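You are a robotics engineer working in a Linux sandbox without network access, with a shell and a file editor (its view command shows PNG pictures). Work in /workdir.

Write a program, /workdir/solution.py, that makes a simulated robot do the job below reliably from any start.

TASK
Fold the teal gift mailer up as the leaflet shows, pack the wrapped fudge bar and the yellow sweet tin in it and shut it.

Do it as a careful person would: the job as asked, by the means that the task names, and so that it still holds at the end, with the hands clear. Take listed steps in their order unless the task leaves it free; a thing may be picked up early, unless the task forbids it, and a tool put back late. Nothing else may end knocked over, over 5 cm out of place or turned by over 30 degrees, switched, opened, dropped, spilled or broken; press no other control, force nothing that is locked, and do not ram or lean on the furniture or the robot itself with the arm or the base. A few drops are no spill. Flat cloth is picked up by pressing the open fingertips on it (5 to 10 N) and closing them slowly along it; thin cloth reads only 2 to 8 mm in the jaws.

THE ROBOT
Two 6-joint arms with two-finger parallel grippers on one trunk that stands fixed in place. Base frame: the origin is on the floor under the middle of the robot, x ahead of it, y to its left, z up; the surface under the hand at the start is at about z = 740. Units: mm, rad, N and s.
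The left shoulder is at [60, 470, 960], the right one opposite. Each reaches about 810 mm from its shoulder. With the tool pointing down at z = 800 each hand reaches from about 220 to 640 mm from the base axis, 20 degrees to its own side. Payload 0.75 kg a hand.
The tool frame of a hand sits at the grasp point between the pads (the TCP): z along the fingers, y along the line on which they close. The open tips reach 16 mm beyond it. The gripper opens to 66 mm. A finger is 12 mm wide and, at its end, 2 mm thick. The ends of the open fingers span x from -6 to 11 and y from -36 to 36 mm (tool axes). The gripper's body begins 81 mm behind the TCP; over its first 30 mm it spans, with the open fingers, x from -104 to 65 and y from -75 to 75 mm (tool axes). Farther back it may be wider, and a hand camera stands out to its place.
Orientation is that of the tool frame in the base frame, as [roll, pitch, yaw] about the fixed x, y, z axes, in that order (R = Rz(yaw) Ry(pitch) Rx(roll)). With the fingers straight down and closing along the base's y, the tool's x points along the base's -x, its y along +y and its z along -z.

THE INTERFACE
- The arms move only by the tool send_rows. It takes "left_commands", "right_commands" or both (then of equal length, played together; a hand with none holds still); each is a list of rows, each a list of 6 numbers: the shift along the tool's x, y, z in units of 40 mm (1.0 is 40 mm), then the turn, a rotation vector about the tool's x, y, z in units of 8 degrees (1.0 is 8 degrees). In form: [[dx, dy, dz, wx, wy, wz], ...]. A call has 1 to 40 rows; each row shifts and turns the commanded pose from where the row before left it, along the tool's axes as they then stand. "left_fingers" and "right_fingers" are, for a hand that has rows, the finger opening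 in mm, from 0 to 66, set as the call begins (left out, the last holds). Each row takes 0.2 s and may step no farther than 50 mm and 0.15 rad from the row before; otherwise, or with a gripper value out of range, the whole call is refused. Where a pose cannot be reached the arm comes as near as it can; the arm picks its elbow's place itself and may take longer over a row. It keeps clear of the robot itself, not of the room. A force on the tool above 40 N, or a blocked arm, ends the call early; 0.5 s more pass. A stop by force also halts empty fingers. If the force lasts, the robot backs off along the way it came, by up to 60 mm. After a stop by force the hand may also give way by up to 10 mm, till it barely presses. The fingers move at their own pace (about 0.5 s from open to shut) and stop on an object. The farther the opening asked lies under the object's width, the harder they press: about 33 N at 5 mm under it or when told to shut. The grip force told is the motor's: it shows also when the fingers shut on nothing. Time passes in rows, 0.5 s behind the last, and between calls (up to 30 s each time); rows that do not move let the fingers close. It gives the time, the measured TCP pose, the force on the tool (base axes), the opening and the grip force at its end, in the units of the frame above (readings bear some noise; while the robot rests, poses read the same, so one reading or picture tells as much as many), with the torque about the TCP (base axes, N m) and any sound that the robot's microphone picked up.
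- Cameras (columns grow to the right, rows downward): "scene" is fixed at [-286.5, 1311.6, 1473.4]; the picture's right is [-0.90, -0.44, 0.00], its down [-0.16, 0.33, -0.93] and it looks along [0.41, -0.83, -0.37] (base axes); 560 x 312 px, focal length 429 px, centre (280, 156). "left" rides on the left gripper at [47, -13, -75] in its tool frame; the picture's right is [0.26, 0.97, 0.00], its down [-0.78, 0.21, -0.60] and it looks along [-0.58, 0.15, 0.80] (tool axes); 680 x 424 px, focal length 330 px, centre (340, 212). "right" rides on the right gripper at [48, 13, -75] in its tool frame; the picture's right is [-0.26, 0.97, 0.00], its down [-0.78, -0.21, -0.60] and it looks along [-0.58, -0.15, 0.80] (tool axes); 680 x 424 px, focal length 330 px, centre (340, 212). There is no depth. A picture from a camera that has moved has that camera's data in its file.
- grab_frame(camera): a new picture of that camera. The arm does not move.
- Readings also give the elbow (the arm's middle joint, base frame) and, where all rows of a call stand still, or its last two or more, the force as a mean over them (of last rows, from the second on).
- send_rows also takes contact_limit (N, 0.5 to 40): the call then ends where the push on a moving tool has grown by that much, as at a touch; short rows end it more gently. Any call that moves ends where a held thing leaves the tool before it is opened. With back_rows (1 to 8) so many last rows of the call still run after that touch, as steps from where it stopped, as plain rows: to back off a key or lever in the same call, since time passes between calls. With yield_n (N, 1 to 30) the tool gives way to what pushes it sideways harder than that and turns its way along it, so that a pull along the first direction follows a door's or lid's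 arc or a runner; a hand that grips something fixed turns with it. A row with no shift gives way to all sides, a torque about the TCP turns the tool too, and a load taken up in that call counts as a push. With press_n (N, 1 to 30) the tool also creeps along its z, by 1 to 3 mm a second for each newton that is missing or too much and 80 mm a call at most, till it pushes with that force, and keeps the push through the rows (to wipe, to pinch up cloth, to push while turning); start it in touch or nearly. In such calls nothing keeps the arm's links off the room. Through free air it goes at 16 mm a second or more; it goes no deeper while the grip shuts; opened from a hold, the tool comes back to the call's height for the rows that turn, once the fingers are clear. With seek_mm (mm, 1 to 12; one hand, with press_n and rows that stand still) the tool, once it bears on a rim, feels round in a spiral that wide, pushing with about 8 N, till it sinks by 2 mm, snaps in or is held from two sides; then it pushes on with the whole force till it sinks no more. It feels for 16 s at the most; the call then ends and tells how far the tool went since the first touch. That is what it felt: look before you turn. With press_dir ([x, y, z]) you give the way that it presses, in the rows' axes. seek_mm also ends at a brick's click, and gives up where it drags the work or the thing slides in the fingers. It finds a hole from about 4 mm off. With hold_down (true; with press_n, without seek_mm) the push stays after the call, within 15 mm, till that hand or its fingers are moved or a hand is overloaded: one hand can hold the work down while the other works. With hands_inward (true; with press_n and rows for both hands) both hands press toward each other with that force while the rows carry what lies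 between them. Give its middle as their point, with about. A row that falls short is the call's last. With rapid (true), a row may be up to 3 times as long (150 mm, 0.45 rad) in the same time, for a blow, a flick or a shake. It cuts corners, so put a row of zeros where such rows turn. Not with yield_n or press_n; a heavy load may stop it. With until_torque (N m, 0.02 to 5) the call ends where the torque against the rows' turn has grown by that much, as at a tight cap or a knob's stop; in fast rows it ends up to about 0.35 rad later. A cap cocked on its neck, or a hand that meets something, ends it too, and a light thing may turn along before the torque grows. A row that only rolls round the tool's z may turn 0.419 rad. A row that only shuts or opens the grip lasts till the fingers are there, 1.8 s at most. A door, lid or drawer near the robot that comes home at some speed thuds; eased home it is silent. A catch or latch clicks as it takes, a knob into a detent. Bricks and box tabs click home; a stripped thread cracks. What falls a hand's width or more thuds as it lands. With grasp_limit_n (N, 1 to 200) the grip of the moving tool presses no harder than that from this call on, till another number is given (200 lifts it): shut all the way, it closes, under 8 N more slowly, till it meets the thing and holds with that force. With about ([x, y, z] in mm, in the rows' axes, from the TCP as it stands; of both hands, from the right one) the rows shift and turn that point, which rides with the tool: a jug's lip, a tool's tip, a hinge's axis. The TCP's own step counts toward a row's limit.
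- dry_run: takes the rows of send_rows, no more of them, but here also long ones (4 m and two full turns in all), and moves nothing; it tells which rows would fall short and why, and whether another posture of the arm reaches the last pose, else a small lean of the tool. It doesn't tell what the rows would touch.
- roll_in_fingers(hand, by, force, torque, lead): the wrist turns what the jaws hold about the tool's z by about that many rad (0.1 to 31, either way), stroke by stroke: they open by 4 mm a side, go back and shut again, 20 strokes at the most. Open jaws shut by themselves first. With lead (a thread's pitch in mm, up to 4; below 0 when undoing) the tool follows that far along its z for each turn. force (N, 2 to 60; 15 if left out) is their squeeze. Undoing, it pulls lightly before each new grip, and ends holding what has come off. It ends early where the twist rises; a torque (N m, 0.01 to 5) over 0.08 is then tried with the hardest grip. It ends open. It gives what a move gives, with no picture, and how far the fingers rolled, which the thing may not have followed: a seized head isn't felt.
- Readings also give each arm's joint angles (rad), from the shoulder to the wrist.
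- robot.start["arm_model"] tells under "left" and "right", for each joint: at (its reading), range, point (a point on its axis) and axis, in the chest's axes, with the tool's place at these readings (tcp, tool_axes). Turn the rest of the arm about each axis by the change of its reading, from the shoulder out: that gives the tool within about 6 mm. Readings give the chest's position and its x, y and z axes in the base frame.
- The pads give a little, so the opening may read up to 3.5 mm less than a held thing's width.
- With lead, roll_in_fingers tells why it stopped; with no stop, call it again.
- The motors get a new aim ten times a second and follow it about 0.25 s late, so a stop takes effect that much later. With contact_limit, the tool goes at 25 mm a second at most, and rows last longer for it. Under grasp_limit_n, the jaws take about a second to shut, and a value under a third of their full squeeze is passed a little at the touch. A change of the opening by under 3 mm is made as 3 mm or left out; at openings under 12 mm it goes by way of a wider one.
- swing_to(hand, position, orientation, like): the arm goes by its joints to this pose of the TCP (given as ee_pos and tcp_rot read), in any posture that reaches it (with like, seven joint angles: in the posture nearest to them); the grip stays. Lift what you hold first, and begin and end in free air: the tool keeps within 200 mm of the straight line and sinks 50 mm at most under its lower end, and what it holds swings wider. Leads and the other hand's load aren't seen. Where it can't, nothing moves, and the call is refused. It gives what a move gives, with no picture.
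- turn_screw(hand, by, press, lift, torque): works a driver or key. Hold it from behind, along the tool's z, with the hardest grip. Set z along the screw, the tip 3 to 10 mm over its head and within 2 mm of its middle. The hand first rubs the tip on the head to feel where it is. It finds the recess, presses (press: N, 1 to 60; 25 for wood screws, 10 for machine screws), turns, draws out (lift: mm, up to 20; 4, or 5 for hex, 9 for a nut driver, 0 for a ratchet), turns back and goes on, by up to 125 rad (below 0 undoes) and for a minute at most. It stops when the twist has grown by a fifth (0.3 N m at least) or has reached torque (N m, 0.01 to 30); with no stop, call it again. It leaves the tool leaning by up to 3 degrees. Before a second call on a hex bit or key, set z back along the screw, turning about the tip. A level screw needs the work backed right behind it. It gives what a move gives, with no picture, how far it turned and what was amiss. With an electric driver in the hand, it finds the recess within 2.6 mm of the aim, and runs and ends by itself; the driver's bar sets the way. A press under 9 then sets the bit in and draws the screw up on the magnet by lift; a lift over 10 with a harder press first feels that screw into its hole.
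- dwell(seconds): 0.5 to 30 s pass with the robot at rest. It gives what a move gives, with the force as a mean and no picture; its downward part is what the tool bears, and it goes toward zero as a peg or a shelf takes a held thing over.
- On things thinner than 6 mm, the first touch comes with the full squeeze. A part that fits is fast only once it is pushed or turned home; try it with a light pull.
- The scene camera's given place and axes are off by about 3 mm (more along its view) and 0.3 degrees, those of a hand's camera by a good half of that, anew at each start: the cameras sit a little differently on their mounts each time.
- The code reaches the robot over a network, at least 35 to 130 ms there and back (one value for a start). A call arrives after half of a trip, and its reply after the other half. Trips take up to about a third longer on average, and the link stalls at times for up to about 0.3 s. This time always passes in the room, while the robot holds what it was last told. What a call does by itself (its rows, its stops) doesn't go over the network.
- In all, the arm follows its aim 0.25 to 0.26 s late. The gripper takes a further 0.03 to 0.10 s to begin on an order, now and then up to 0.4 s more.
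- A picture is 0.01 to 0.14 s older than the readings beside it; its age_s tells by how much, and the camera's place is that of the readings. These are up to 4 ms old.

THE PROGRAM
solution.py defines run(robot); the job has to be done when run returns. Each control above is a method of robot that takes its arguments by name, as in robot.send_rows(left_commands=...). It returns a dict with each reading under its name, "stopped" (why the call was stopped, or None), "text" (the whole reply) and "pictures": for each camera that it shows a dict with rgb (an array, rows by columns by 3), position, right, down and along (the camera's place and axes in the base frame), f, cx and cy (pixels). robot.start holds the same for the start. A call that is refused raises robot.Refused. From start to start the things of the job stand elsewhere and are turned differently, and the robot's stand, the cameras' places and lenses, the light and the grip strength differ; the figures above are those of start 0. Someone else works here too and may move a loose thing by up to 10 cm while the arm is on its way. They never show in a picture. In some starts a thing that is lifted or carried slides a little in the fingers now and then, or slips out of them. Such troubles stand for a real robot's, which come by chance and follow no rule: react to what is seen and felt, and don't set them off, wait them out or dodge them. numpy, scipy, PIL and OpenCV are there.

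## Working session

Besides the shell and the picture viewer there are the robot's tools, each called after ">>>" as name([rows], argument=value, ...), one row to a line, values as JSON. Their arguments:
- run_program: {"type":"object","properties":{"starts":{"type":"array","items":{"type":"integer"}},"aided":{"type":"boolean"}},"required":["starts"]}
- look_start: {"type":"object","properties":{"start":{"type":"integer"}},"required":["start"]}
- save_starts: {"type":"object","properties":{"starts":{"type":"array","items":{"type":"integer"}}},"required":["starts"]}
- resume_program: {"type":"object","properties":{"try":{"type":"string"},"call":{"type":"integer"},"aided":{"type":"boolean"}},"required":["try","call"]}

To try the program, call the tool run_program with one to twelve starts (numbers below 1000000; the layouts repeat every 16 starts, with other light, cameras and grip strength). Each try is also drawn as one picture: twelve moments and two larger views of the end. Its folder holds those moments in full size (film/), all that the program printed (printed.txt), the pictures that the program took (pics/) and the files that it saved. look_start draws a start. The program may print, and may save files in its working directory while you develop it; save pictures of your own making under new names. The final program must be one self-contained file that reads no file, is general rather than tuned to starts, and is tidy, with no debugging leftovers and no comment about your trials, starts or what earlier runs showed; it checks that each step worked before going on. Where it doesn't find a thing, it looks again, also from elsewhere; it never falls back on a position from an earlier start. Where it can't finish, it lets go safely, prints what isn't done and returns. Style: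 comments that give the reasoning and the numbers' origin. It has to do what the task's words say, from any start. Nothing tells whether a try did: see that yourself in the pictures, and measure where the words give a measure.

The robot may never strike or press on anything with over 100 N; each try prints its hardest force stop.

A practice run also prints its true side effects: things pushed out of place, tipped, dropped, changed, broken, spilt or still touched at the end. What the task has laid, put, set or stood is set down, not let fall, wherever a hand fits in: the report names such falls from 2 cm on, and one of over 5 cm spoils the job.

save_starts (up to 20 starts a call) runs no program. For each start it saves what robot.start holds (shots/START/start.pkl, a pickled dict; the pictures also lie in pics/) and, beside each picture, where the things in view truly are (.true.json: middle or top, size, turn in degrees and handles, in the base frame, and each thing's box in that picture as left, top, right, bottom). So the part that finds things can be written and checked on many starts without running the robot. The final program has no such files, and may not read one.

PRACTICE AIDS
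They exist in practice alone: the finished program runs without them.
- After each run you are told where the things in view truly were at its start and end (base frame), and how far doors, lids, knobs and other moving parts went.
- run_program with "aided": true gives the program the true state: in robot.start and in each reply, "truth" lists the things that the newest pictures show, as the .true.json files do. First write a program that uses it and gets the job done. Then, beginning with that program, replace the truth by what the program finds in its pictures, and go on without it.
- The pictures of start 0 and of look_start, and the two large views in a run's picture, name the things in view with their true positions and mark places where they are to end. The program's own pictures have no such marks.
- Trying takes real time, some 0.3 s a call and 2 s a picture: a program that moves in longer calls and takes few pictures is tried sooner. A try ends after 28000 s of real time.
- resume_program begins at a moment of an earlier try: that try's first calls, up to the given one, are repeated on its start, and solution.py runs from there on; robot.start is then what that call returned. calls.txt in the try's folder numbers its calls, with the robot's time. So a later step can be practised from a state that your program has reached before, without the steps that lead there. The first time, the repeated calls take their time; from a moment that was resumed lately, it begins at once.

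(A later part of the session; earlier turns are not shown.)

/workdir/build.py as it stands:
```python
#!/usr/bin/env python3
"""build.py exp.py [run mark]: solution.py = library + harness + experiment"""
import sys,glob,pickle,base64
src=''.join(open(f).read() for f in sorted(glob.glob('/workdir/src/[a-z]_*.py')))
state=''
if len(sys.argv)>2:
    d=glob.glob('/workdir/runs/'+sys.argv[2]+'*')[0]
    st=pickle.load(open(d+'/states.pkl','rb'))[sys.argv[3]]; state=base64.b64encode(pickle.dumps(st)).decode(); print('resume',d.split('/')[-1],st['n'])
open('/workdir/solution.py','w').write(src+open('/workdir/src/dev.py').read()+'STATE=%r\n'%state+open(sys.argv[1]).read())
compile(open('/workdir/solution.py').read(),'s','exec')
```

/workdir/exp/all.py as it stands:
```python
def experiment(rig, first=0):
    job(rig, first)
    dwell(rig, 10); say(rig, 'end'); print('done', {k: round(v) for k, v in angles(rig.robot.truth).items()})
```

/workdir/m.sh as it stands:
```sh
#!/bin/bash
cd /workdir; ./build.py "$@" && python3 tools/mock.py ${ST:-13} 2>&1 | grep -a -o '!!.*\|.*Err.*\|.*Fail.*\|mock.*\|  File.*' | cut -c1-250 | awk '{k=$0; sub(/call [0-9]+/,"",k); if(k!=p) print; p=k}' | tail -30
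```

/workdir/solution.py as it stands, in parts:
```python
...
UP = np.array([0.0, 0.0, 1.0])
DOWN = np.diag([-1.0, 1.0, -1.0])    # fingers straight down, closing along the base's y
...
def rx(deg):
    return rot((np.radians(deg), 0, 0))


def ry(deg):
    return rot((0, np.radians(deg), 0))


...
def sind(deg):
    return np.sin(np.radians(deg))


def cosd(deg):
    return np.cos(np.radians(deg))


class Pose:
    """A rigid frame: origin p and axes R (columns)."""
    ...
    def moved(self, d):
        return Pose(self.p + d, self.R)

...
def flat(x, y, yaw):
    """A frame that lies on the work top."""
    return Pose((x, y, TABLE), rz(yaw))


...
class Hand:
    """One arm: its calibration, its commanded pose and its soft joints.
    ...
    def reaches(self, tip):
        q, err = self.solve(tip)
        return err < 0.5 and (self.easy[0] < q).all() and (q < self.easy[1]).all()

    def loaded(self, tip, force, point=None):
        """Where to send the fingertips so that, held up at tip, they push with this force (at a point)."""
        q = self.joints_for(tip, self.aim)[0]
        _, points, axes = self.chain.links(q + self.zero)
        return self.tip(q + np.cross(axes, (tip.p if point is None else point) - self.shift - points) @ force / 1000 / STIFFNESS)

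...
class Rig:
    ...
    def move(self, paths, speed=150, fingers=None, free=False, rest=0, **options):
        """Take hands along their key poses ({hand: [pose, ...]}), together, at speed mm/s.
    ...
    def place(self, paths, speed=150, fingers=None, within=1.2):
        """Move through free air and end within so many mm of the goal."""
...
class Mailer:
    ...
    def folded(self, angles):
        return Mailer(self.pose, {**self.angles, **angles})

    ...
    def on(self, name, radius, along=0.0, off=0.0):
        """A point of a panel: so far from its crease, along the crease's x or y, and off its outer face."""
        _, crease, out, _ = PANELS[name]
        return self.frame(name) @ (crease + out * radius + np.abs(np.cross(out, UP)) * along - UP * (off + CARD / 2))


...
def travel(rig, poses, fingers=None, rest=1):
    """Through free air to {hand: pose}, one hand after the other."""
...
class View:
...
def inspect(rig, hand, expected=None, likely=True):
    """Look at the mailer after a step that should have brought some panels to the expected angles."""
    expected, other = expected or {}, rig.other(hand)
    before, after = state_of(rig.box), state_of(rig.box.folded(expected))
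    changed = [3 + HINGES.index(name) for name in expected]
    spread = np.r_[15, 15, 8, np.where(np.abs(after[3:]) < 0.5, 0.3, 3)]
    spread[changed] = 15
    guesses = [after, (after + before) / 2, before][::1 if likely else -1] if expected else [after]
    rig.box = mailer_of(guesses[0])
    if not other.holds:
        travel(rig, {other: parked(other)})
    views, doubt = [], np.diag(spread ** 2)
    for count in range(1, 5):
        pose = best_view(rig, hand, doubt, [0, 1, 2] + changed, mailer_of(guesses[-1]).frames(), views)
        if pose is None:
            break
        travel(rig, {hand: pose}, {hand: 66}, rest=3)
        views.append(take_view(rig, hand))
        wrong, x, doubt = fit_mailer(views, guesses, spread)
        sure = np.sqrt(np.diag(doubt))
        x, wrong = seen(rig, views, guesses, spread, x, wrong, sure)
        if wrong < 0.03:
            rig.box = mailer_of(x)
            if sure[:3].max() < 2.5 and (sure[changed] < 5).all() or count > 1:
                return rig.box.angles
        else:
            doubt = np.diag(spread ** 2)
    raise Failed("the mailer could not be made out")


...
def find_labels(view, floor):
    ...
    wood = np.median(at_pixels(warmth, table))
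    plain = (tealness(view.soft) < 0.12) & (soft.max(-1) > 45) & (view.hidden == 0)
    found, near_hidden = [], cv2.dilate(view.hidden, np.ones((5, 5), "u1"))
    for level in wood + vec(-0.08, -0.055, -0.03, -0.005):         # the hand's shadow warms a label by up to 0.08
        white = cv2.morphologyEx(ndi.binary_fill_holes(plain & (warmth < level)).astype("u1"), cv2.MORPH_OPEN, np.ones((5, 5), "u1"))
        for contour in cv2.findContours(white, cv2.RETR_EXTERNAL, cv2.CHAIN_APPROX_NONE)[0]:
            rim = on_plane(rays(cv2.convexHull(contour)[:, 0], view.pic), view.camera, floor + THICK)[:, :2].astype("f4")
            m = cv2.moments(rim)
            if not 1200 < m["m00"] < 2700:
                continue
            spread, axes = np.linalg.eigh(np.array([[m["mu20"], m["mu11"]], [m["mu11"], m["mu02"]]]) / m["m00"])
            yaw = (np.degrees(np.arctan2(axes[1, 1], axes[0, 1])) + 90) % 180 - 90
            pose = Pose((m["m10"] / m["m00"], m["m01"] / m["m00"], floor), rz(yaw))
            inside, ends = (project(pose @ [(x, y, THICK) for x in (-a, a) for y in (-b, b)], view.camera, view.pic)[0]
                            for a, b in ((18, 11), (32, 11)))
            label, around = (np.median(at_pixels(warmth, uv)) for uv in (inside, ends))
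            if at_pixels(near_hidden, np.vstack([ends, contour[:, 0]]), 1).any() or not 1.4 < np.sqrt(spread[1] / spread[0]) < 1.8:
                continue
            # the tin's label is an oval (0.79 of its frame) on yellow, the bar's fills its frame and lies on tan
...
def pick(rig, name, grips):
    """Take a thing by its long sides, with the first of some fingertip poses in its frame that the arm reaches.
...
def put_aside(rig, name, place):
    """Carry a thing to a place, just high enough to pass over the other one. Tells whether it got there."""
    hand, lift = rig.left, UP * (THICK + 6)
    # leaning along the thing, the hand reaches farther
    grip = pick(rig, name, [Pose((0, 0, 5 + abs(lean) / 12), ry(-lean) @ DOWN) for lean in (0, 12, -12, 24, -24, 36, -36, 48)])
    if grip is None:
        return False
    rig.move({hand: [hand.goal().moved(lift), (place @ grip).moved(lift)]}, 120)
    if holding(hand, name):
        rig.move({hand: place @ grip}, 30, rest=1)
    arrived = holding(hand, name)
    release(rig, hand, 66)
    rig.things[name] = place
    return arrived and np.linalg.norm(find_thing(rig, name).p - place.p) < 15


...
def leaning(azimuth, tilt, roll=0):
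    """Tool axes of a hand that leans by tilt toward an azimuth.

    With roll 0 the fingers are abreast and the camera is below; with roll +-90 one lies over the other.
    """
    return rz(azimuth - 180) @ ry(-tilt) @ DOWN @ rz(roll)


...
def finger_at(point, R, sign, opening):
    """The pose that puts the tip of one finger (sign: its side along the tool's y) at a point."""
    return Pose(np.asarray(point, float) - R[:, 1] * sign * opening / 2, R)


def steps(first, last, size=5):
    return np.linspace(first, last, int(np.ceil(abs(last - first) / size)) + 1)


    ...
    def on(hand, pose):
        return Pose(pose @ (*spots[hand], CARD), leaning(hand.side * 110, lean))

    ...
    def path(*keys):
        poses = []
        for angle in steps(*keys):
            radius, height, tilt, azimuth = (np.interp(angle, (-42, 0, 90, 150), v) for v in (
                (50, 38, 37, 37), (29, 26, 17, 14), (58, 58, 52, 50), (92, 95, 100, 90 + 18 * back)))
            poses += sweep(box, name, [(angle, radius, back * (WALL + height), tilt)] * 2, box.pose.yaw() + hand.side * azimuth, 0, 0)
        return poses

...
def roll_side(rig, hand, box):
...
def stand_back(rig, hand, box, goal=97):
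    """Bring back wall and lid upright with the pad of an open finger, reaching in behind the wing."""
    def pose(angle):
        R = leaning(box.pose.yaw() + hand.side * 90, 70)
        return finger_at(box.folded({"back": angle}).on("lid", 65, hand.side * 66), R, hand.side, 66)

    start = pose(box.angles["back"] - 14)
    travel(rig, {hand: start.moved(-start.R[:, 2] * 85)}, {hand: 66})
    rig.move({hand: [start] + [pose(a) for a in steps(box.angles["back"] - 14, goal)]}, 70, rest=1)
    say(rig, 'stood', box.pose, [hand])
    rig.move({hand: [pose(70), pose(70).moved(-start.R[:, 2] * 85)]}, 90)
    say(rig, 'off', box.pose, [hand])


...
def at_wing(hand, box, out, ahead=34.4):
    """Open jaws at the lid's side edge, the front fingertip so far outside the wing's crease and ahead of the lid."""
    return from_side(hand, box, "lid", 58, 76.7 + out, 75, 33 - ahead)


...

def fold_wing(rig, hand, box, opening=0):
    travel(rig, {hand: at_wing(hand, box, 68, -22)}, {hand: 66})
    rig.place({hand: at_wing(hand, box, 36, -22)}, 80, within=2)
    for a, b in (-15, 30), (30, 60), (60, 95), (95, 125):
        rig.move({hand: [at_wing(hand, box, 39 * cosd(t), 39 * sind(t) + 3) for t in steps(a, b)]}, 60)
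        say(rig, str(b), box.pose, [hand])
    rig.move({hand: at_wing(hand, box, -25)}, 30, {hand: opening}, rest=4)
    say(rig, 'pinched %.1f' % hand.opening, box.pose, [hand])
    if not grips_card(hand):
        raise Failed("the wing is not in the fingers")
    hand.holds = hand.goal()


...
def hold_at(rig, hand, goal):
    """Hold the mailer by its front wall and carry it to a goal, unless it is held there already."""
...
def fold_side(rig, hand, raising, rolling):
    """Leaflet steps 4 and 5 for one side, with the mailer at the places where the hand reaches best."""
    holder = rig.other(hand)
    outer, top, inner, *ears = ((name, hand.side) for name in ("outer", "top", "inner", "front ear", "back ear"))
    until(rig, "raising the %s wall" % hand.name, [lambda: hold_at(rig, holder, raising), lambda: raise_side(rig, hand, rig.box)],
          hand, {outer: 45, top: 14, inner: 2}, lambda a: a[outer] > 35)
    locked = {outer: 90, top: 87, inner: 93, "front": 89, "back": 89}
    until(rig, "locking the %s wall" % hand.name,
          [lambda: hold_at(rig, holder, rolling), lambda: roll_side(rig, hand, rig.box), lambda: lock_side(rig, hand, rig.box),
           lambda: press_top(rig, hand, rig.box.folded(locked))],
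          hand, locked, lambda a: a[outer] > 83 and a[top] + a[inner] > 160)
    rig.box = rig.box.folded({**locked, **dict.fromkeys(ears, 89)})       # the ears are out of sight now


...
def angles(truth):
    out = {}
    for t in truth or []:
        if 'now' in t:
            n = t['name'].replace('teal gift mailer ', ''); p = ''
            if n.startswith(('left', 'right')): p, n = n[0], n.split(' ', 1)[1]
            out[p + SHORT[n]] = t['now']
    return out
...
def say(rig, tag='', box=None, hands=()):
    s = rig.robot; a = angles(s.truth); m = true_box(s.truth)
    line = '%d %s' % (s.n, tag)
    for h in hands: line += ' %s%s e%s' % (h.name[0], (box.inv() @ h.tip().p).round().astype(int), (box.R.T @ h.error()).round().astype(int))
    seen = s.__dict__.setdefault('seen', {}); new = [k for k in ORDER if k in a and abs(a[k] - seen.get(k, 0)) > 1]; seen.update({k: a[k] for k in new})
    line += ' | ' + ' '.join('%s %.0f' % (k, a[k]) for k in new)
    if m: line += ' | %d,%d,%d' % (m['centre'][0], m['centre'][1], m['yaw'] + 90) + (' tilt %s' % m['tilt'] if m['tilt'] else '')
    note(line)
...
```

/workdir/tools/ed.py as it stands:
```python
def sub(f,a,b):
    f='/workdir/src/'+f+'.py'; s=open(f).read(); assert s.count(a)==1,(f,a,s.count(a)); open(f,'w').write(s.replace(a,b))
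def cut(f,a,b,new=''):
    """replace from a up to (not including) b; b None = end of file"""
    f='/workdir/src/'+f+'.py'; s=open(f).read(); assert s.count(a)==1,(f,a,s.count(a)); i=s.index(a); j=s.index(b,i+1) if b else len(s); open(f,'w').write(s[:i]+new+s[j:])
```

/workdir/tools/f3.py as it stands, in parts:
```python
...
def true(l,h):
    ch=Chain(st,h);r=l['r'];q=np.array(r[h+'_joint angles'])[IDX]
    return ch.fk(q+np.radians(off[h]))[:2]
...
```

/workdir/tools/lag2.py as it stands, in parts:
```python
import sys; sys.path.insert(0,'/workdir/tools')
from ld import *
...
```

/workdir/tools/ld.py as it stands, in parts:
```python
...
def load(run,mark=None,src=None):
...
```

```bash
cd /workdir && ls runs | tail -14; grep -a -A14 "== folding the wings" runs/062_start12/log.txt | cut -c1-190 | head -20; echo; for s in 12 7 0 4; do echo $s; sed -n '/== folding the wings/,/== shutting/p' runs/062_start$s/log.txt | grep -a -v "telling\|seen" | cut -c1-160 | sed -n '5,18p'; done
```

```text
061_start8
061_start9
062_start0
062_start11
062_start12
062_start19
062_start21
062_start26
062_start29
062_start4
062_start6
062_start7
062_start8
062_start9
== folding the wings
455 30 l[ 64 114 123] e[3 3 2] | lW 21 | 366,94,-4 tilt 1
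456 60 l[ 50 101 121] e[3 5 1] | lW 51 | 365,93,-3 tilt 1
457 95 l[ 45  78 120] e[3 4 1] | LID 2 lW 92 | 366,92,-4 tilt 1
458 125 l[ 49  57 121] e[0 3 1] | lW 126 | 367,93,-4 tilt 1
459 pinched 5.0 l[ 50  53 120] e[1 1 0] | lW 172 | 372,92,-6 tilt 1
461 dropped r[  53 -144  123] e[4 0 3] |  | 371,90,-5 tilt 1
   telling 352 352
463 seen 1 0.000 x 374(+0) y 90(+1) yaw -4(+0) lFE 83(-7) lW 173(+1)?
   telling 1152 1936
465 seen 2 0.000 x 373(-1) y 90(+1) yaw -4(+0) lFE 82(-7) lW 173(+1)?
468 30 r[  69 -115  123] e[ 8 -4  2] | rW 20 | 368,89,-6
469 60 r[  62 -106  120] e[ 15 -10   0] | rW 27 | 366,91,-8
470 95 r[ 61 -86 117] e[ 19 -13  -2] | rW 35 | 364,99,-13
471 125 r[ 73 -72 117] e[ 25 -18  -3] | rW 22 | 369,105,-12
--
== folding the wings
TROUBLE the left hand cannot reach [374. 217. 929.]
   telling 1728 4896
486 seen 1 0.000 x 374(+2) y 88(+1) yaw -5(+0) LID -1(+4) lFE 85(-4) lW 167(+63)? rW 18(+1)

12
458 125 l[ 49  57 121] e[0 3 1] | lW 126 | 367,93,-4 tilt 1
459 pinched 5.0 l[ 50  53 120] e[1 1 0] | lW 172 | 372,92,-6 tilt 1
461 dropped r[  53 -144  123] e[4 0 3] |  | 371,90,-5 tilt 1
468 30 r[  69 -115  123] e[ 8 -4  2] | rW 20 | 368,89,-6
469 60 r[  62 -106  120] e[ 15 -10   0] | rW 27 | 366,91,-8
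470 95 r[ 61 -86 117] e[ 19 -13  -2] | rW 35 | 364,99,-13
471 125 r[ 73 -72 117] e[ 25 -18  -3] | rW 22 | 369,105,-12
472 pinched 0.0 r[ 67 -66 115] e[ 18 -14  -5] | rW 31 | 383,100,-2
TROUBLE the wing is not in the fingers
== folding the wings
TROUBLE the left hand cannot reach [374. 217. 929.]
== folding the wings
TROUBLE the left hand cannot reach [419. 237. 912.]
== folding the wings
7
479 125 l[ 48  58 119] e[ 0  3 -1] | LID 2 lW 128 | 367,91,-5 tilt 1
480 pinched 4.6 l[ 49  54 118] e[ 0  2 -2] | lW 172 | 372,89,-6 tilt 1
482 dropped r[  51 -143  120] e[2 1 0] |  | 372,87,-5 tilt 1
489 30 r[  73 -115  121] e[10 -5  0] | rW 17 | 370,85,-6 tilt 1
490 60 r[  65 -104  119] e[16 -8 -1] | rW 27 | 368,87,-7 tilt 1
491 95 r[ 60 -83 118] e[ 17 -10  -2] | rW 73 | 369,91,-8
492 125 r[ 56 -59 118] e[ 6 -5 -2] | rW 128 | 373,90,-6 tilt 1
493 pinched 5.1 r[ 52 -52 118] e[ 2 -1 -2] | rW 172 | 376,87,-4 tilt 1
495 dropped l[ 50 143 120] e[ 0 -1  0] r[  53 -143  120] e[2 1 0] | lW 102 rW 91 | 376,90,-5
mark folding the wings 498
== shutting the lid
0
477 125 l[ 50  61 121] e[1 7 1] | lW 126 | 380,94,-3 tilt 2
478 pinched 4.3 l[ 48  55 120] e[0 4 0] | LID 1 lW 172 | 386,92,-5 tilt 2
480 dropped r[  49 -142  118] e[ 0  2 -2] | LID -0 | 385,89,-4 tilt 2
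487 30 r[  71 -115  121] e[10 -4  0] | rW 19 | 383,87,-5 tilt 2
488 60 r[  60 -103  119] e[14 -6 -1] | rW 42 | 382,89,-5 tilt 2
489 95 r[ 51 -77 118] e[ 9 -4 -1] | rW 94 | 383,90,-5 tilt 2
490 125 r[ 55 -58 119] e[ 6 -3 -1] | rW 131 | 383,90,-5 tilt 2
491 pinched 5.0 r[ 51 -53 119] e[ 2 -1 -1] | rW 172 | 387,89,-3 tilt 2
493 dropped l[ 50 144 121] e[ 2 -1  1] r[  50 -144  120] e[2 0 0] | LID -5 lW 104 rW 91 | 387,90,-3
mark folding the wings 496
== shutting the lid
4
499 125 l[ 49  60 120] e[0 6 0] | lW 128 | 380,95,-4 tilt 2
500 pinched 4.8 l[ 50  55 120] e[1 4 0] | lW 172 | 385,93,-5 tilt 2
502 dropped r[  51 -145  122] e[2 0 2] |  | 385,91,-4 tilt 2
509 30 r[  71 -115  121] e[10 -5  0] | rW 19 | 383,89,-5 tilt 2
510 60 r[  60 -104  120] e[13 -8  0] | rW 40 | 382,90,-5 tilt 2
511 95 r[ 53 -80 118] e[11 -6 -2] | rW 92 | 383,91,-5 tilt 1
512 125 r[ 52 -58 117] e[ 3 -3 -3] | rW 131 | 383,91,-5 tilt 1
513 pinched 5.5 r[ 49 -52 117] e[-1 -1 -3] | rW 172 | 386,89,-3 tilt 2
515 dropped l[ 49 146 121] e[0 1 1] r[  52 -145  119] e[ 2  0 -1] | lW 104 rW 92 | 386,90,-4
mark folding the wings 518
== shutting the lid
```

```bash
cd /workdir && grep -a -n "spot\|TROUBLE" runs/062_start21/log.txt | head -20; cat tools/labels.py; python3 - <<'E'
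import pickle,cv2,numpy as np
S=pickle.load(open('runs/062_start21/sights.pkl','rb'))
ims=[]
for s in S:
    if 'found' in s and 'fudge' in s['found'] and s['found']['fudge']['__pose__'][0][0]<230:
        print(s['n'], s['found']['fudge']['__pose__'][0], s['views'][0]['camera'][0])
        ims.append(cv2.imdecode(s['views'][0]['png'],1)[...,::-1])
cv2.imwrite('/tmp/f.png',np.hstack(ims[:2]))
E
```

```text
4:35 spot fudge [358. 160.] -10 [4.2 0. ] -1
5:35 spot tin [485. 177.] 44 [5.7 0.7] 0
6:37 spot tin [485. 176.] 44 [ 5.5 -0.6] 0
7:37 spot fudge [185. 137.] 79 [-168.5  -23.1] 89
9:TROUBLE the left hand fell short
10:46 spot fudge [358. 160.] -9 [4.2 0.6] 0
11:48 spot tin [487. 176.] 45 [ 7.2 -0.8] 1
12:48 spot fudge [359. 158.] -10 [ 5.3 -1.7] 0
14:58 spot fudge [295. 323.] 0 [ 7.3 -1.1] 0
15:60 spot tin [485. 173.] 45 [ 5.2 -3.3] 1
16:62 spot tin [485. 174.] 44 [ 6.  -2.4] 0
18:73 spot tin [292. 252.] -1 [ 5.7 -0.2] 0
19:73 spot fudge [293. 324.] 1 [ 5.7 -0. ] 1
import sys,pickle,glob; sys.path.insert(0,'/workdir')
from solution import *
def view_of(k):
    v=View.__new__(View); v.pic=dict(k['lens'],rgb=cv2.imdecode(k['png'],1)); v.camera=Pose(*k['camera']); v.hidden=cv2.imdecode(k['hidden'],0); return v.develop()
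if __name__=='__main__':
  for d in sys.argv[1:]:
   for d in sorted(glob.glob('/workdir/runs/'+d+'*')):
    o=[]
    for s in unplain(pickle.load(open(d+'/sights.pkl','rb'))):
        if 'found' not in s: continue
        f=find_labels(view_of(s['views'][0]),TABLE)
        o.append('%d:'%s['n']+','.join(k[0]+'%.0f'%np.linalg.norm((p.p-s['true'][k].p)[:2]) for k,p in f.items())+''.join('-'+k[0] for k in s['found'] if k not in f))
    print(d[-11:],*o)
37 [185.06778382 136.52388104 740.        ] [ 304.12279307  131.85387744 1074.46850347]
```

View /tmp/f.png

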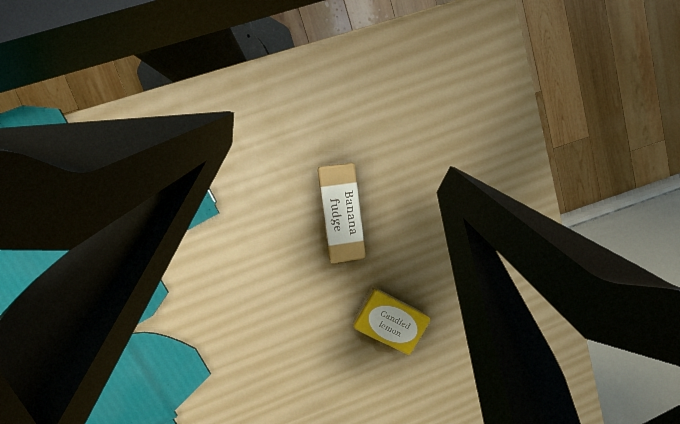

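```bash
cd /workdir && python3 - <<'E'
import sys; sys.path.insert(0,'/workdir/tools')
from ed import *
sub('h_things','''            if not 1200 < m["m00"] < 2700:
                continue
''','''            if not (1200 < m["m00"] < 2700 and 225 < m["m10"] / m["m00"] < 720 and -300 < m["m01"] / m["m00"] < 365):
                continue                                           # the wrong size, or not on the table
''')
sub('h_things','''    # leaning along the thing, the hand reaches farther
    grip = pick(rig, name, [Pose((0, 0, 5 + abs(lean) / 12), ry(-lean) @ DOWN) for lean in (0, 12, -12, 24, -24, 36, -36, 48)])
''','''    # Leaning, the hand reaches farther. It may lean a lot along the thing, but only a little across it.
    leans = [(along, cross) for cross in (0, 7, -7, 13, -13) for along in (0, 12, -12, 24, -24, 36, -36, 48, -48)]
    grip = pick(rig, name, [Pose((0, 0, 5 + abs(along) / 12 + 33 * sind(abs(cross))), rx(cross) @ ry(-along) @ DOWN) for along, cross in leans])
''')
sub('k_work','''        R = leaning(box.pose.yaw() + hand.side * 90, 70)
        return finger_at(box.folded({"back": angle}).on("lid", 65, hand.side * 66), R, hand.side, 66)
''','''        R = leaning(box.pose.yaw() + hand.side * 90, 52)
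        return finger_at(box.folded({"back": angle}).on("lid", 78, hand.side * 64), R, hand.side, 66)
''')
sub('m_job','''[lambda: hold_at(rig, holder, rolling), lambda: roll_side(''','''[lambda: hold_at(rig, holder, rolling), lambda: hand is rig.left or stand_back(rig, hand, rig.box), lambda: roll_side(''')
sub('k_work','''    rig.move({hand: [pose(70), pose(70).moved(-start.R[:, 2] * 85)]}, 90)
''','''    rig.move({hand: [pose(70), pose(70).moved(-start.R[:, 2] * 85)]}, 90)
    box.angles["back"] = 85
''')
sub('g_sight','''    expected, other = expected or {}, rig.other(hand)
''','''    hand = rig.other(hand) if hand.holds else hand
    expected, other = expected or {}, rig.other(hand)
''')
cut('l_close','def fold_wing(','    rig.move({hand: at_wing(hand, box, -25)}, 30, {hand: opening}','''def fold_wing(rig, hand, box, opening=0):
    def pose(angle):
        # The wing resists with about 8 N; unless the soft arm leads by that, the finger slides in to the crease and jams.
        push = np.interp(angle, (-15, 5, 105, 125), (0, 9, 9, 4)) * box.pose.R @ (-cosd(angle), -hand.side * sind(angle), 0)
        return hand.loaded(at_wing(hand, box, 39 * cosd(angle), 39 * sind(angle) + 3), push)

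    travel(rig, {hand: at_wing(hand, box, 68, -22)}, {hand: 66})
    rig.place({hand: at_wing(hand, box, 36, -22)}, 80, within=2)
    for a, b in (-15, 30), (30, 60), (60, 95), (95, 125):
        rig.move({hand: [pose(t) for t in steps(a, b)]}, 60)
        say(rig, str(b), box.pose, [hand])
''')
E
./m.sh exp/all.py; BOX=1 ./m.sh exp/all.py | tail -30
cat > /tmp/cov.py <<'E'
import sys,pickle; sys.path.insert(0,'/workdir')
from solution import *
st=pickle.load(open('/workdir/shots/3/start.pkl','rb')); h=Hand(st,'left')
leans = [(along, cross) for cross in (0, 7, -7, 13, -13) for along in (0, 12, -12, 24, -24, 36, -36, 48, -48)]
G=[Pose((0, 0, 5 + abs(along) / 12 + 33 * sind(abs(cross))), rx(cross) @ ry(-along) @ DOWN) for along, cross in leans]
for y in (0,70,150,230,320):
    for x in (250,400,500,560,620,670):
        o=[]
        for yaw in range(-90,90,20):
            t=flat(x,y,yaw); k=next((i for i,g in enumerate(G) if h.reaches(t@g) and h.reaches((t@g).moved(UP*50))),None)
            o.append('--' if k is None else '%d/%d'%leans[k] if leans[k][1] else str(leans[k][0]))
        print(x,y,*o)
E
python3 /tmp/cov.py
```

```text
!! call 79 {'right wrist leaflet': 10}
!! call 81 {'right wrist leaflet': 8}
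!! call 85 {'right wrist leaflet': 0}
!! call 95 {'left rail platform': 10}
!! call 96 {'left rail platform': 8}
!! call 102 {'left rail platform': 8, 'hands': 14}
!! call 103 {'left rail platform': 8, 'hands': 13}
!! call 105 {'left rail platform': 8, 'hands': 14}
!! call 106 {'left rail platform': 10}
!! call 118 {'left d405 platform': 4}
mock time 939 s, 416 calls
!! call 302 {('left', 'tuck'): 7}
!! call 303 {('left', 'tuck'): 9}
!! call 305 {('left', 'tuck'): 7}
!! call 342 {('left', 'lid'): 5}
!! call 343 {('left', 'lid'): 4}
!! call 344 {('left', 'lid'): 8}
!! call 352 {('right', ('wing', -1)): 5}
!! call 353 {('right', ('wing', -1)): 4}
!! call 363 {('left', ('wing', 1)): 7}
!! call 364 {('left', ('wing', 1)): 8}
!! call 373 {('left', ('wing', 1)): 7}
!! call 374 {('left', ('wing', 1)): 4}
!! call 375 {('right', ('wing', -1)): 6}
!! call 384 {('right', ('wing', -1)): 7}
!! call 385 {('right', ('wing', -1)): 4}
!! call 386 {('right', ('wing', -1)): 6}
!! call 398 {('left', 'tuck'): 12}
!! call 399 {('left', 'tuck'): 7}
!! call 400 {('left', 'tuck'): 5}
!! call 401 {('left', 'tuck'): 11}
!! call 402 {('left', 'tuck'): 4}
!! call 403 {('left', 'tuck'): 0}
!! call 405 {('left', 'tuck'): 0, ('left', 'lid'): 12}
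!! call 406 {('left', 'lid'): 7, ('left', 'tuck'): 1}
!! call 407 {('left', 'lid'): 7, ('left', 'tuck'): 0}
!! call 408 {('left', 'lid'): 9, ('left', 'tuck'): 0}
!! call 411 {('left', 'tuck'): 6}
!! call 412 {('left', 'tuck'): 0}
!! call 413 {('left', 'tuck'): 2}
mock time 939 s, 416 calls
250 0 0 0 0 0 0 0 0 0 0
400 0 0 0 0 0 0 0 0 0 0
500 0 36 24 24 24 24 24/-7 -- -- -12/-13
560 0 48/13 48 36 36 48 -- -- -- --
620 0 -- -- -- -- -- -- -- -- --
670 0 -- -- -- -- -- -- -- -- --
250 70 0 0 0 0 0 0 0 0 0
400 70 0 0 0 0 0 0 0 0 0
500 70 12 12 12 12 12 12 12 0/-7 -12
560 70 36 24 24 24 24 36 12/-13 -- -12/-13
620 70 -- 48/7 36 36 48 48/-13 -- -- --
670 70 -- -- -- -- -- -- -- -- --
250 150 0 0 0 0 0 0 0 0 0
400 150 0 0 0 0 0 0 0 0 0
500 150 0 0 0 0 0 0 0 0 0
560 150 12 12 12 12 12 12 12 0/-7 -12
620 150 36/7 36 24 24 24 36 36/-7 -- --
670 150 -- 36/13 48 36 36 48/-7 -- -- --
250 230 0 0 0 0 0 0 0 0 0
400 230 0 0 0 0 0 0 0 0 0
500 230 0 0 0 0 0 0 0 0 0
560 230 0 0 0 0 0 0 0 0 0
620 230 24 12 12 12 12 12 12 0/-7 0/-7
670 230 -- 36/7 36 24 24 36 36/-7 -- --
250 320 0 0 0 0 0 0 0 0 0
400 320 0 0 0 0 0 0 0 0 0
500 320 0 0 0 0 0 0 0 0 0
560 320 0 0 0 0 0 0 0 0 0
620 320 0 0 0 0 0 0 0 0 0
670 320 0/13 36 24 24 24 24 24 24/-7 0/-13
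```

```bash
cd /workdir && cat > tools/jumps.py <<'E'
import sys,glob,pickle,numpy as np
for d in sorted(sum((glob.glob('/workdir/runs/%s*'%a) for a in sys.argv[1:]),[])):
    try: log,_=pickle.load(open(d+'/log.pkl','rb'))
    except Exception: continue
    last={}; out=[]
    for n,name,r in log:
        tips=[np.array(r[h+'_ee_pos']) for h in ('left','right') if h+'_ee_pos' in r]
        for t in r.get('truth') or []:
            k='F' if 'fudge' in t['name'] else 'T' if 'tin' in t['name'] else 'M' if t['name']=='teal gift mailer' else None
            if not k: continue
            c=np.array(t['centre'])
            near=min([np.linalg.norm(p-c) for p in tips] or [999])
            if k in last and np.linalg.norm(c-last[k][0])>15 and n-last[k][2]<400 and min(near,last[k][1])>(110 if k!='M' else 260) and n<90: out.append('%d %s %s->%s'%(n,k,last[k][0][:2].round(),c[:2].round()))
            last[k]=(c,near,n)
    if out: print(d[-11:],*out)
E
python3 tools/jumps.py 05 06; python3 - <<'E'
import json,glob
for s in range(16):
    seen={}
    for f in glob.glob('/workdir/shots/%d/**/*.true.json'%s,recursive=True):
        j=json.load(open(f)); j=j if isinstance(j,list) else j.get('things',j)
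        for t in j:
            if 'fudge' in t['name'] or 'tin' in t['name']: seen[t['name'][-3:]]=([round(v) for v in t['centre'][:2]],round(t['yaw']))
    print(s,seen)
E
```

```text
0 {'bar': ([351, 206], 28), 'tin': ([446, 108], 41)}
1 {'bar': ([335, 141], -12), 'tin': ([522, 36], -20)}
2 {'bar': ([311, 168], -29), 'tin': ([553, 108], 19)}
3 {'bar': ([359, 131], -33), 'tin': ([540, 78], 23)}
4 {'bar': ([307, 142], 5), 'tin': ([496, 116], 43)}
5 {'bar': ([360, 157], -10), 'tin': ([486, 172], 43)}
6 {'bar': ([337, 178], -28), 'tin': ([469, 84], 2)}
7 {'bar': ([279, 118], 13), 'tin': ([489, 167], 29)}
8 {'bar': ([305, 221], -18), 'tin': ([497, 180], -5)}
9 {'bar': ([336, 177], 16), 'tin': ([525, 184], 1)}
10 {'bar': ([333, 211], 22), 'tin': ([429, 111], 6)}
11 {'bar': ([329, 167], 12), 'tin': ([569, 105], -5)}
12 {'bar': ([269, 102], 1), 'tin': ([557, 113], -1)}
13 {'bar': ([303, 149], 3), 'tin': ([497, 104], 19)}
14 {'bar': ([295, 117], 13), 'tin': ([490, 188], -11)}
15 {'bar': ([275, 212], -3), 'tin': ([561, 72], -17)}
```

```bash
cd /workdir && sed -i 's/ and n<90: out/: out/; s/np.linalg.norm(c-last\[k\]\[0\])>15/np.linalg.norm(c-last[k][0])>20/' tools/jumps.py && python3 tools/jumps.py 0 | cut -c1-200 | tail -30
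```

```text
028_start13 136 F [267. 305.]->[243. 295.]
043_start13 371 T [392. -24.]->[405. -49.]
062_start21 220 T [297. 245.]->[324. 257.]
/062_start6 445 F [293. 325.]->[248. 352.]
```

```bash
cd /workdir && python3 - <<'E'
import pickle,numpy as np
for d,w,n0 in (('062_start21','tin',220),('062_start6','fudge',445)):
    log,_=pickle.load(open('runs/%s/log.pkl'%d,'rb'))
    last=None
    for n,name,r in log:
        for t in r.get('truth') or []:
            if w in t['name']:
                c=np.round(t['centre']).tolist()+[round(t['yaw'])]
                if last is None or np.abs(np.array(c)-last).max()>3: print(d,n,name,c,np.round(r.get('left_ee_pos',[0])),np.round(r.get('right_ee_pos',[0])))
                last=np.array(c)
E
grep -a -n "^4[2-5][0-9] \|==" runs/062_start6/log.txt | sed -n '/^[0-9]*:42/,+22p' | cut -c1-170;  grep -a "^2[01][0-9] \|^19[0-9] \|^220\|==" runs/062_start21/log.txt | sed -n '5,30p'| cut -c1-170
```

```text
062_start21 1 send_rows [486.0, 172.0, 749.0, 43] [ 301.  221. 1056.] [ 377. -179.  970.]
062_start21 68 send_rows [295.0, 250.0, 774.0, -2] [300. 252. 784.] [ 310. -388. 1049.]
062_start21 69 send_rows [294.0, 250.0, 749.0, -2] [300. 252. 759.] [ 310. -388. 1049.]
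062_start21 216 send_rows [294.0, 243.0, 759.0, -1] [304. 113. 774.] [351. -63. 786.]
062_start21 220 send_rows [324.0, 257.0, 760.0, 3] [348. 121. 767.] [351. -63. 786.]
062_start21 221 send_rows [325.0, 261.0, 749.0, 4] [378. 108. 764.] [352. -63. 787.]
062_start21 304 send_rows [317.0, 263.0, 749.0, 0] [341.  50. 781.] [ 308. -386. 1049.]
062_start6 1 send_rows [337.0, 178.0, 749.0, -28] [ 306.  221. 1053.] [ 342. -240. 1026.]
062_start6 78 send_rows [292.0, 325.0, 770.0, 0] [300. 326. 783.] [ 313. -388. 1047.]
062_start6 79 send_rows [293.0, 325.0, 749.0, 1] [300. 326. 760.] [ 313. -388. 1047.]
062_start6 445 send_rows [248.0, 352.0, 749.0, 1] [305. 257. 760.] [ 307. -390. 1041.]
062_start6 470 send_rows [352.0, 112.0, 837.0, -95] [356. 118. 848.] [ 306. -392. 1041.]
062_start6 471 send_rows [360.0, 109.0, 826.0, -95] [364. 115. 837.] [ 306. -392. 1041.]
062_start6 474 send_rows [356.0, 108.0, 758.0, -95] [360. 114. 769.] [ 306. -392. 1042.]
062_start6 475 send_rows [357.0, 108.0, 752.0, -95] [362. 113. 771.] [ 306. -392. 1042.]
062_start6 509 send_rows [349.0, 107.0, 753.0, -94] [442. 210. 860.] [389.  32. 850.]
062_start6 513 send_rows [357.0, 105.0, 753.0, -96] [421. 150. 856.] [395.  28. 850.]
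062_start6 541 send_rows [349.0, 100.0, 752.0, -91] [409. 113. 914.] [353. -23. 774.]
062_start6 545 send_rows [353.0, 98.0, 752.0, -92] [371. 103. 872.] [350. -22. 774.]
062_start6 548 send_rows [362.0, 100.0, 752.0, -94] [351.  99. 832.] [351. -20. 776.]
221:420 off l[ -3  83 101] e[-1  0 -3] |  | 403,-30,-1
223:422 seen 1 0.000 x 403(+2) y -29(-1) yaw -1(-0) FW 86(-3) BW 90(+0) lO 89 lT 89(+0)? lI 93(+3)?
225:424 seen 2 0.000 x 403(+2) y -29(-1) yaw -1(-0) FW 86(-2) BW 90(+1) lO 89 lT 90(+1)? lI 93(+3)? lFE 85(-5)
228:== opening the lid
229:426 carried r[-52 -31  31] e[ 5 -1 -2] | BW 89 lT 89 | 375,94,-6 tilt 1
231:428 seen 1 0.000 x 375(+3) y 95(-1) yaw -6(+0)
232:431 bent l[126  57  96] e[ 1 -5  0] r[-58 -31  30] e[ 6  0 -2] | BW 85 LID -57 | 376,95,-7
233:432 off l[113 142 143] e[ 1 -2 -3] r[-59 -30  30] e[ 6  0 -2] | BW 88 | 376,95,-7
235:434 seen 1 0.000 x 375(+2) y 96(-2) yaw -6(+0) LID -25
238:440 seen 1 0.000 x 373(+3) y 91(-2) yaw -5(+0)
239:442 spot tin [301. 256.] 5 [ 2.8 -1.3] 1
240:442 spot fudge [293. 326.] 0 [ 1.9 -1.1] -1
241:444 spot tin [301. 256.] 4 [ 3.5 -1. ] 0
242:449 picked tin 45.4 | LID -26 | 373,91,-6
243:454 over 45.4 l[ 24 -26  83] e[ 0 -2 -1] |  | 373,91,-6
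244:455 in l[ 25 -24  20] e[2 0 3] |  | 373,91,-6
247:457 out l[  8 -23 117] e[1 1 0] |  | 376,91,-5
251:459 seen 1 0.001 x 374(+1) y 91(-2) yaw -5(+0)
268:== folding the tuck flap
285:== folding the wings
305:== shutting the lid
== creasing the back wall
== raising the front wall
191 (10, 45, 45, 60) l[18 75  3] e[-16 -16  35] r[-86  50  36] e[-3 -2 -1] | FW 14 | 405,-88,69
192 (30, 47, 45, 60) l[18 75  3] e[-16 -16  35] r[-81  50  50] e[-2 -2 -2] | FW 28 | 405,-88,69
193 (60, 48, 45, 60) l[18 75  3] e[-16 -16  35] r[-71  50  64] e[-7 -2 -7] | FW 49 | 406,-87,70
194 (90, 48, 45, 55) l[18 75  3] e[-16 -16  35] r[-42  50  74] e[-5 -2 -3] | FW 86 | 406,-87,70
195 short 15 l[18 75  3] e[-15 -16  35] r[-6 47 61] e[-4 -7 -1] | FW 133 | 406,-87,70
196 short 2 l[20 74  3] e[-14 -17  35] r[ 4 44 54] e[ -4 -10   4] | FW 144 lFE -19 rFE -19 | 409,-83,72
197 short -2 l[20 74  3] e[-13 -17  35] r[ 6 44 52] e[ -3 -10   5] | FW 148 lFE -32 rFE -32 | 409,-83,72
200 front r[-80  44 150] e[-1 -4  0] | FW 85 BW 85 lFE -18 rFE -18 | 409,-82,72
203 seen 1 0.000 x 409(+3) y -79(-1) yaw 73(-0) FW 85(+1) lFE -19(-1) rFE -18(+0)
== folding the left front ear
205 seen 1 0.000 x 409(+3) y -79(-0) yaw 73(-0)
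211 gripped 2.0 r[-55 -37  33] e[0 1 1] | FW 87 BW 84 | 409,-81,72
212 carried r[-55 -39  33] e[ 0 -1  1] | BW 82 | 408,-22,0
214 seen 1 0.000 x 406(+2) y -18(+0) yaw 1(+0)
220 10 l[-50 126  22] e[ 1  3 -4] | lFE 8 | 409,-21,0
== folding the left back ear
== folding the right front ear
== folding the right back ear
== standing the back wall
== raising the right wall
== locking the right wall
== locking the right wall
== locking the right wall
== locking the right wall
```

```bash
cd /workdir && cat runs/06[012]*/log.txt | grep -a " seen " | awk '{print $3, ($4>=0.03?"bad":($4>=0.01?"mid":"ok"))}' | sort | uniq -c; cat runs/06[012]*/log.txt | grep -a "STOP\|TROUBLE" | sed 's/[0-9.]\+/N/g' | cut -c1-110 | sort | uniq -c | sort -rn | head -20; cat runs/06[12]*/log.txt | grep -a "^==" | sort | uniq -c | sort -rn; cat tools/mock.py | head -70
```

```text
      6 1 bad
     17 1 mid
    944 1 ok
      1 2 bad
      6 2 mid
    231 2 ok
      1 3 bad
      1 4 bad
     43    STOP N stopped in row N (left hand): the held thing left the tool; the commanded pose is now the measured o
     23    STOP N stopped in row N (right hand): the held thing left the tool; the commanded pose is now the measured 
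     15 TROUBLE the right hand cannot reach [N -N N]
      9 TROUBLE a hand was held up on its way
      8 TROUBLE the front wall is not in the fingers
      7 TROUBLE the tin is out of reach
      3 TROUBLE the left hand cannot reach [N N N]
      2 TROUBLE the right hand cannot reach [ N -N  N]
      2 TROUBLE the mailer could not be held by its front wall
      1 TROUBLE the wing is not in the fingers
      1 TROUBLE the left hand fell short
      1 TROUBLE no free way for the left hand
     40 == locking the right wall
     37 == bending the front wall
     28 == raising the front wall
     25 == folding the left back ear
     25 == bending the tuck flap
     24 == raising the back wall
     24 == creasing the back wall
     23 == standing the back wall
     23 == folding the right front ear
     23 == folding the right back ear
     23 == folding the left front ear
     22 == raising the right wall
     19 == folding the wings
     17 == folding the tuck flap
     16 == raising the left wall
     16 == opening the lid
     16 == locking the left wall
     15 == shutting the lid
"""kinematic dry run of solution.py: reach, joint limits, clearance of hands from table, platform and each other"""
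import sys,pickle,json,os,io,contextlib; sys.path.insert(0,'/workdir')
import numpy as np, solution as S
from solution import *
from scipy.spatial import cKDTree
def boxpts(x,y,z,st=8):
    g=np.stack(np.meshgrid(*[np.linspace(a,b,max(2,int((b-a)/st)+1)) for a,b in (x,y,z)],indexing='ij'),-1)
    m=np.ones(g.shape[:3],bool); m[1:-1,1:-1,1:-1]=False; return g[m]
def hand_points(side,opening):
    P={}
    f=[]
    for sg in (1,-1):
        c=finger_corners(sg,opening).reshape(3,4,3)
        for a,b in ((0,1),(1,2)):
            for u in np.linspace(0,1,12):
                q=c[a]*(1-u)+c[b]*u
                for v in np.linspace(0,1,5):
                    for w in (0,.5,1): f.append((q[0]*(1-v)+q[2]*v)*(1-w)+(q[1]*(1-v)+q[3]*v)*w)
    P['fingers']=np.array(f)
    P['rail']=np.vstack([boxpts((-30,22),(-75,75),(-112,-81)),boxpts((-25,25),(-opening/2-27,opening/2+27),(-85,-66)),boxpts((-30,25),(-35,35),(-180,-112))])
    P['d405']=np.vstack([boxpts((-104,-58),(-22,22),(-135,-84)),boxpts((-60,-30),(-15,15),(-135,-105))])
    P['cam']=np.vstack([boxpts((42,65),(-side*13-12,-side*13+12),(-98,-74)),boxpts((20,45),(-side*13-4,-side*13+4),(-96,-86))])
    P['wrist']=boxpts((-25,25),(-25,25),(-235,-180))
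    return P
class Mock:
    Refused=Exception
    def __init__(s,start):
        s.start=start; s.ch={h:Chain(start,h) for h in ('left','right')}; s.q={h:s.ch[h].at.copy() for h in s.ch}; s.cmd={h:s.ch[h].tool for h in s.ch}; s.op={h:66 for h in s.ch}; s.t=0; s.n=0; s.hands=None; s.trace=[]
    def reply(s):
        r=dict(stopped=None,text='',t=s.t)
        for h in s.ch:
            T=s.ch[h].fk(s.q[h]); r.update({h+'_ee_pos':T.p,h+'_tcp_rot':Rotation.from_matrix(T.R).as_euler('xyz'),h+'_joint angles':np.insert(s.q[h],2,0),h+'_opening':s.op[h],h+'_ft_force':[0,0,0],h+'_grip_force':0})
        return r
    def send_rows(s,**k):
        s.n+=1; cnt=max(len(k.get(h+'_commands',[])) for h in s.ch); warn={}
        for i in range(cnt):
            pts={}; body={}
            for h in s.ch:
                s.op[h]=k.get(h+'_fingers',s.op[h])
                if h+'_commands' in k:
                    r=np.array(k[h+'_commands'][i]); s.cmd[h]=s.cmd[h]@Pose(r[:3]*40,rot(r[3:]*np.radians(8))); q,e=s.ch[h].ik(s.cmd[h],s.q[h])
                    if e>2: warn[h+' short']=round(e)
                    if np.abs(q-s.q[h]).max()>.45: warn[h+' jump']=round(np.abs(q-s.q[h]).max(),2)
                    if abs(q[4])<.15: warn[h+' singular']=round(q[4],2)
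                    if q[2]<.55: warn[h+' stretched']=min(warn.get(h+' stretched',9),round(q[2],2))
                    lim=np.minimum(q-s.ch[h].range[:,0],s.ch[h].range[:,1]-q)
                    if lim.min()<.06: warn[h+' limit%d'%lim.argmin()]=min(warn.get(h+' limit%d'%lim.argmin(),9),round(lim.min(),2))
                    s.q[h]=q
                H=getattr(s.hands,h) if s.hands else None
                T=H.tool(s.q[h]) if H else s.ch[h].fk(s.q[h]); P=hand_points(1 if h=='left' else -1,s.op[h]); L=s.ch[h].links(s.q[h])[1]
                W={a:T@b for a,b in P.items()}; W['fore']=(np.linspace(L[2],L[4],20)[:,None]+np.vstack([np.eye(3),-np.eye(3)])*25).reshape(-1,3)
                for a,p in W.items():
                    if a!='fingers' and p[:,2].min()<TABLE+8: warn[h+' '+a+' table']=min(warn.get(h+' '+a+' table',99),round(p[:,2].min()-TABLE))
                    d=np.maximum(p[:,0]-190,np.maximum(p[:,2]-855,770-p[:,2])).min()
                    if d<10: warn[h+' '+a+' platform']=min(warn.get(h+' '+a+' platform',99),round(d))
                    for nm,d in (('sill',np.maximum.reduce([680-p[:,0],225-p[:,1],p[:,2]-885]).min()),('wall',(745-p[:,0]).min()),('leaflet',np.maximum.reduce([(400+.6*(p[:,2]-740)-p[:,0])*.86,p[:,1]+305,p[:,2]-1030]).min())):
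                        if d<10: warn[h+' '+a+' '+nm]=min(warn.get(h+' '+a+' '+nm,99),round(d))
                body[h]=np.vstack([v for a,v in W.items() if a!='fingers'])
                pts[h]=np.vstack(list(W.values()))
            if s.hands and s.hands.box and os.environ.get('BOX'):
                for h in s.ch:
                    if h+'_commands' not in k: continue
                    for n in PANELS:
                        o=PANELS[n][3]; loc=s.hands.box.frame(n).inv()@body[h]; near=loc[(np.abs(loc[:,2]-1.4)<12)&(loc[:,:2]>o.min(0)[:2]-12).all(1)&(loc[:,:2]<o.max(0)[:2]+12).all(1)]
                        for p in near:
                            d=np.hypot(max(0,-cv2.pointPolygonTest(o[:,:2].astype('f4'),(float(p[0]),float(p[1])),True)),p[2]-1.4)
                            if d<12: warn[h,n]=min(warn.get((h,n),99),round(d))
            d=cKDTree(pts['left']).query(pts['right'],distance_upper_bound=40)[0].min()
            if d<15: warn['hands']=min(warn.get('hands',99),round(d))
            s.t+=.2
```

```bash
cd /workdir && sed -n '70,140p' tools/mock.py; grep -a " seen " runs/06[012]*/log.txt | awk '$4>=0.03' | cut -c1-200; grep -a -B1 -A1 "STOP" runs/062*/log.txt | grep -a -v STOP | grep -a -v "^--" | awk '{print $2}' | sort | uniq -c | sort -rn | head
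```

```text
            s.t+=.2
        s.t+=.55
        if warn: print('   !! call',s.n,warn)
        return s.reply()
    def dwell(s,seconds): s.n+=1; s.t+=seconds; return s.reply()
    def grab_frame(s,camera):
        s.n+=1; pic=dict(s.start['pictures'][camera])
        if camera!='scene':
            h=getattr(s.hands,camera); c=s.ch[camera].fk(s.q[camera])@h.mount0; pic.update(position=c.p,right=c.R[:,0],down=c.R[:,1],along=c.R[:,2])
        return dict(stopped=None,text='',pictures={camera:pic})
def loaded(s,tip,force,point=None):
    q=s.joints_for(tip,s.aim)[0]; _,points,axes=s.chain.links(q+s.zero)
    q=q+np.cross(axes,(tip.p if point is None else point)-s.shift-points)@force/1000/STIFFNESS
    lim=np.minimum(q-s.chain.range[:,0],s.chain.range[:,1]-q)
    if lim.min()<.05: print('\n   !! loaded',s.name,'limit',lim.argmin(),round(lim.min(),1),sys._getframe(1).f_code.co_name)
    return tip
def main(n):
    st=pickle.load(open(f'/workdir/shots/{n}/start.pkl','rb')); m=Mock(st)
    t=[t for t in json.load(open(f'/workdir/shots/{n}/pics/000_scene.true.json'))['things'] if t['name']=='teal gift mailer'][0]
    S.survey=lambda rig: flat(*t['centre'][:2],t['yaw']+90)
    S.locate_flat=lambda rig,hand,guess: (rig.look(hand),guess)[1]
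    T={w:[flat(*t['centre'][:2],t['yaw']) for t in json.load(open(f'/workdir/shots/{n}/pics/000_scene.true.json'))['things'] if w in t['name']][0] for w in THINGS}
    def spot(rig,hand):
        rig.things.update({**T,**rig.things}); return {k:Pose(v.p,rz((v.yaw()+90)%180-90)) for k,v in rig.things.items()}
    S.spot_things=spot; S.holding=lambda h,n: True; S.grips_card=lambda h: True; S.fit_mailer=lambda v,g,s: (0,g[0],np.eye(19))
    S.MOCK=True; S.Hand.loaded=loaded
    if S.STATE:
        import base64; rig,extra=restore(m,unplain(pickle.loads(base64.b64decode(S.STATE)))); m.n=rig.robot.n
        for h in rig.hands: m.q[h.name]=h.aim.copy(); m.cmd[h.name]=h.command=h.chain.fk(h.aim); m.op[h.name]=h.opening; h.q=h.aim.copy()
    else: rig,extra=Rig(Spy(m)),{}
    for h in rig.hands: h.sag*=0;h.sag_load*=0;h.friction*=0;h.friction_load*=0
    m.hands=rig; rig.robot.rig=rig
    S.say=lambda rig,tag='',*a,**k: print(rig.robot.n,tag,end='; ')
    S.note=lambda *a: print(*a)
    S.experiment(rig,**extra); print('\nmock time %.0f s, %d calls'%(m.t,m.n))
if __name__=='__main__': main(int(sys.argv[1]))
runs/060_start0/log.txt:192 seen 1 0.115 x 401(+13) y -112(+35) yaw 71(+2) BW 95(+34) LID -32(-33) TF 22(+5) lBE 6(+6) rBE -17(-16)?
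runs/061_start7/log.txt:298 seen 1 0.037 x 441(-0) y -65(+1) yaw 3(-0) FW 84(+17) lFE 77(+89) rFE -22(-9)
runs/061_start7/log.txt:312 seen 1 0.041 x 424(-10) y -72(-5) yaw 8(+4) FW 81(+15) TF 11(-4) lFE 77(+89) rFE -23(-10)
runs/061_start7/log.txt:350 seen 1 0.053 x 421(+0) y -67(+1) yaw 9(-0) FW 82(+16) lFE 77(+89) rFE 80(+93)
runs/061_start7/log.txt:365 seen 1 0.053 x 414(+1) y -68(+1) yaw 11(-0) FW 83(+16) lFE 77(+89) rFE 80(+93)
runs/061_start7/log.txt:420 seen 1 0.074 x 376(+1) y -79(-3) yaw 13(-0) BW 85(+1) LID -0(-0) rFE 80(+93) rBE 80(+88)
runs/061_start7/log.txt:422 seen 2 0.056 x 376(+1) y -79(-2) yaw 13(-0) BW 85(+1) LID -0(-0) rFE 80(+93) rBE 80(+88)
runs/061_start7/log.txt:424 seen 3 0.049 x 376(+1) y -79(-2) yaw 13(-0) BW 85(+0) LID -0(-0) lFE 77(+89) rFE 80(+93) rBE 80(+88)
runs/061_start7/log.txt:426 seen 4 0.041 x 376(+0) y -79(-2) yaw 13(+0) BW 85(+0) LID -0(-0) rFE 80(+93) rBE 80(+88)
     11 (50,
      8 (71,
      8 (61,
      8 (42,
      5 astride
      5 [
      4 pinched
      2 curled
      2 72
      1 picked
```

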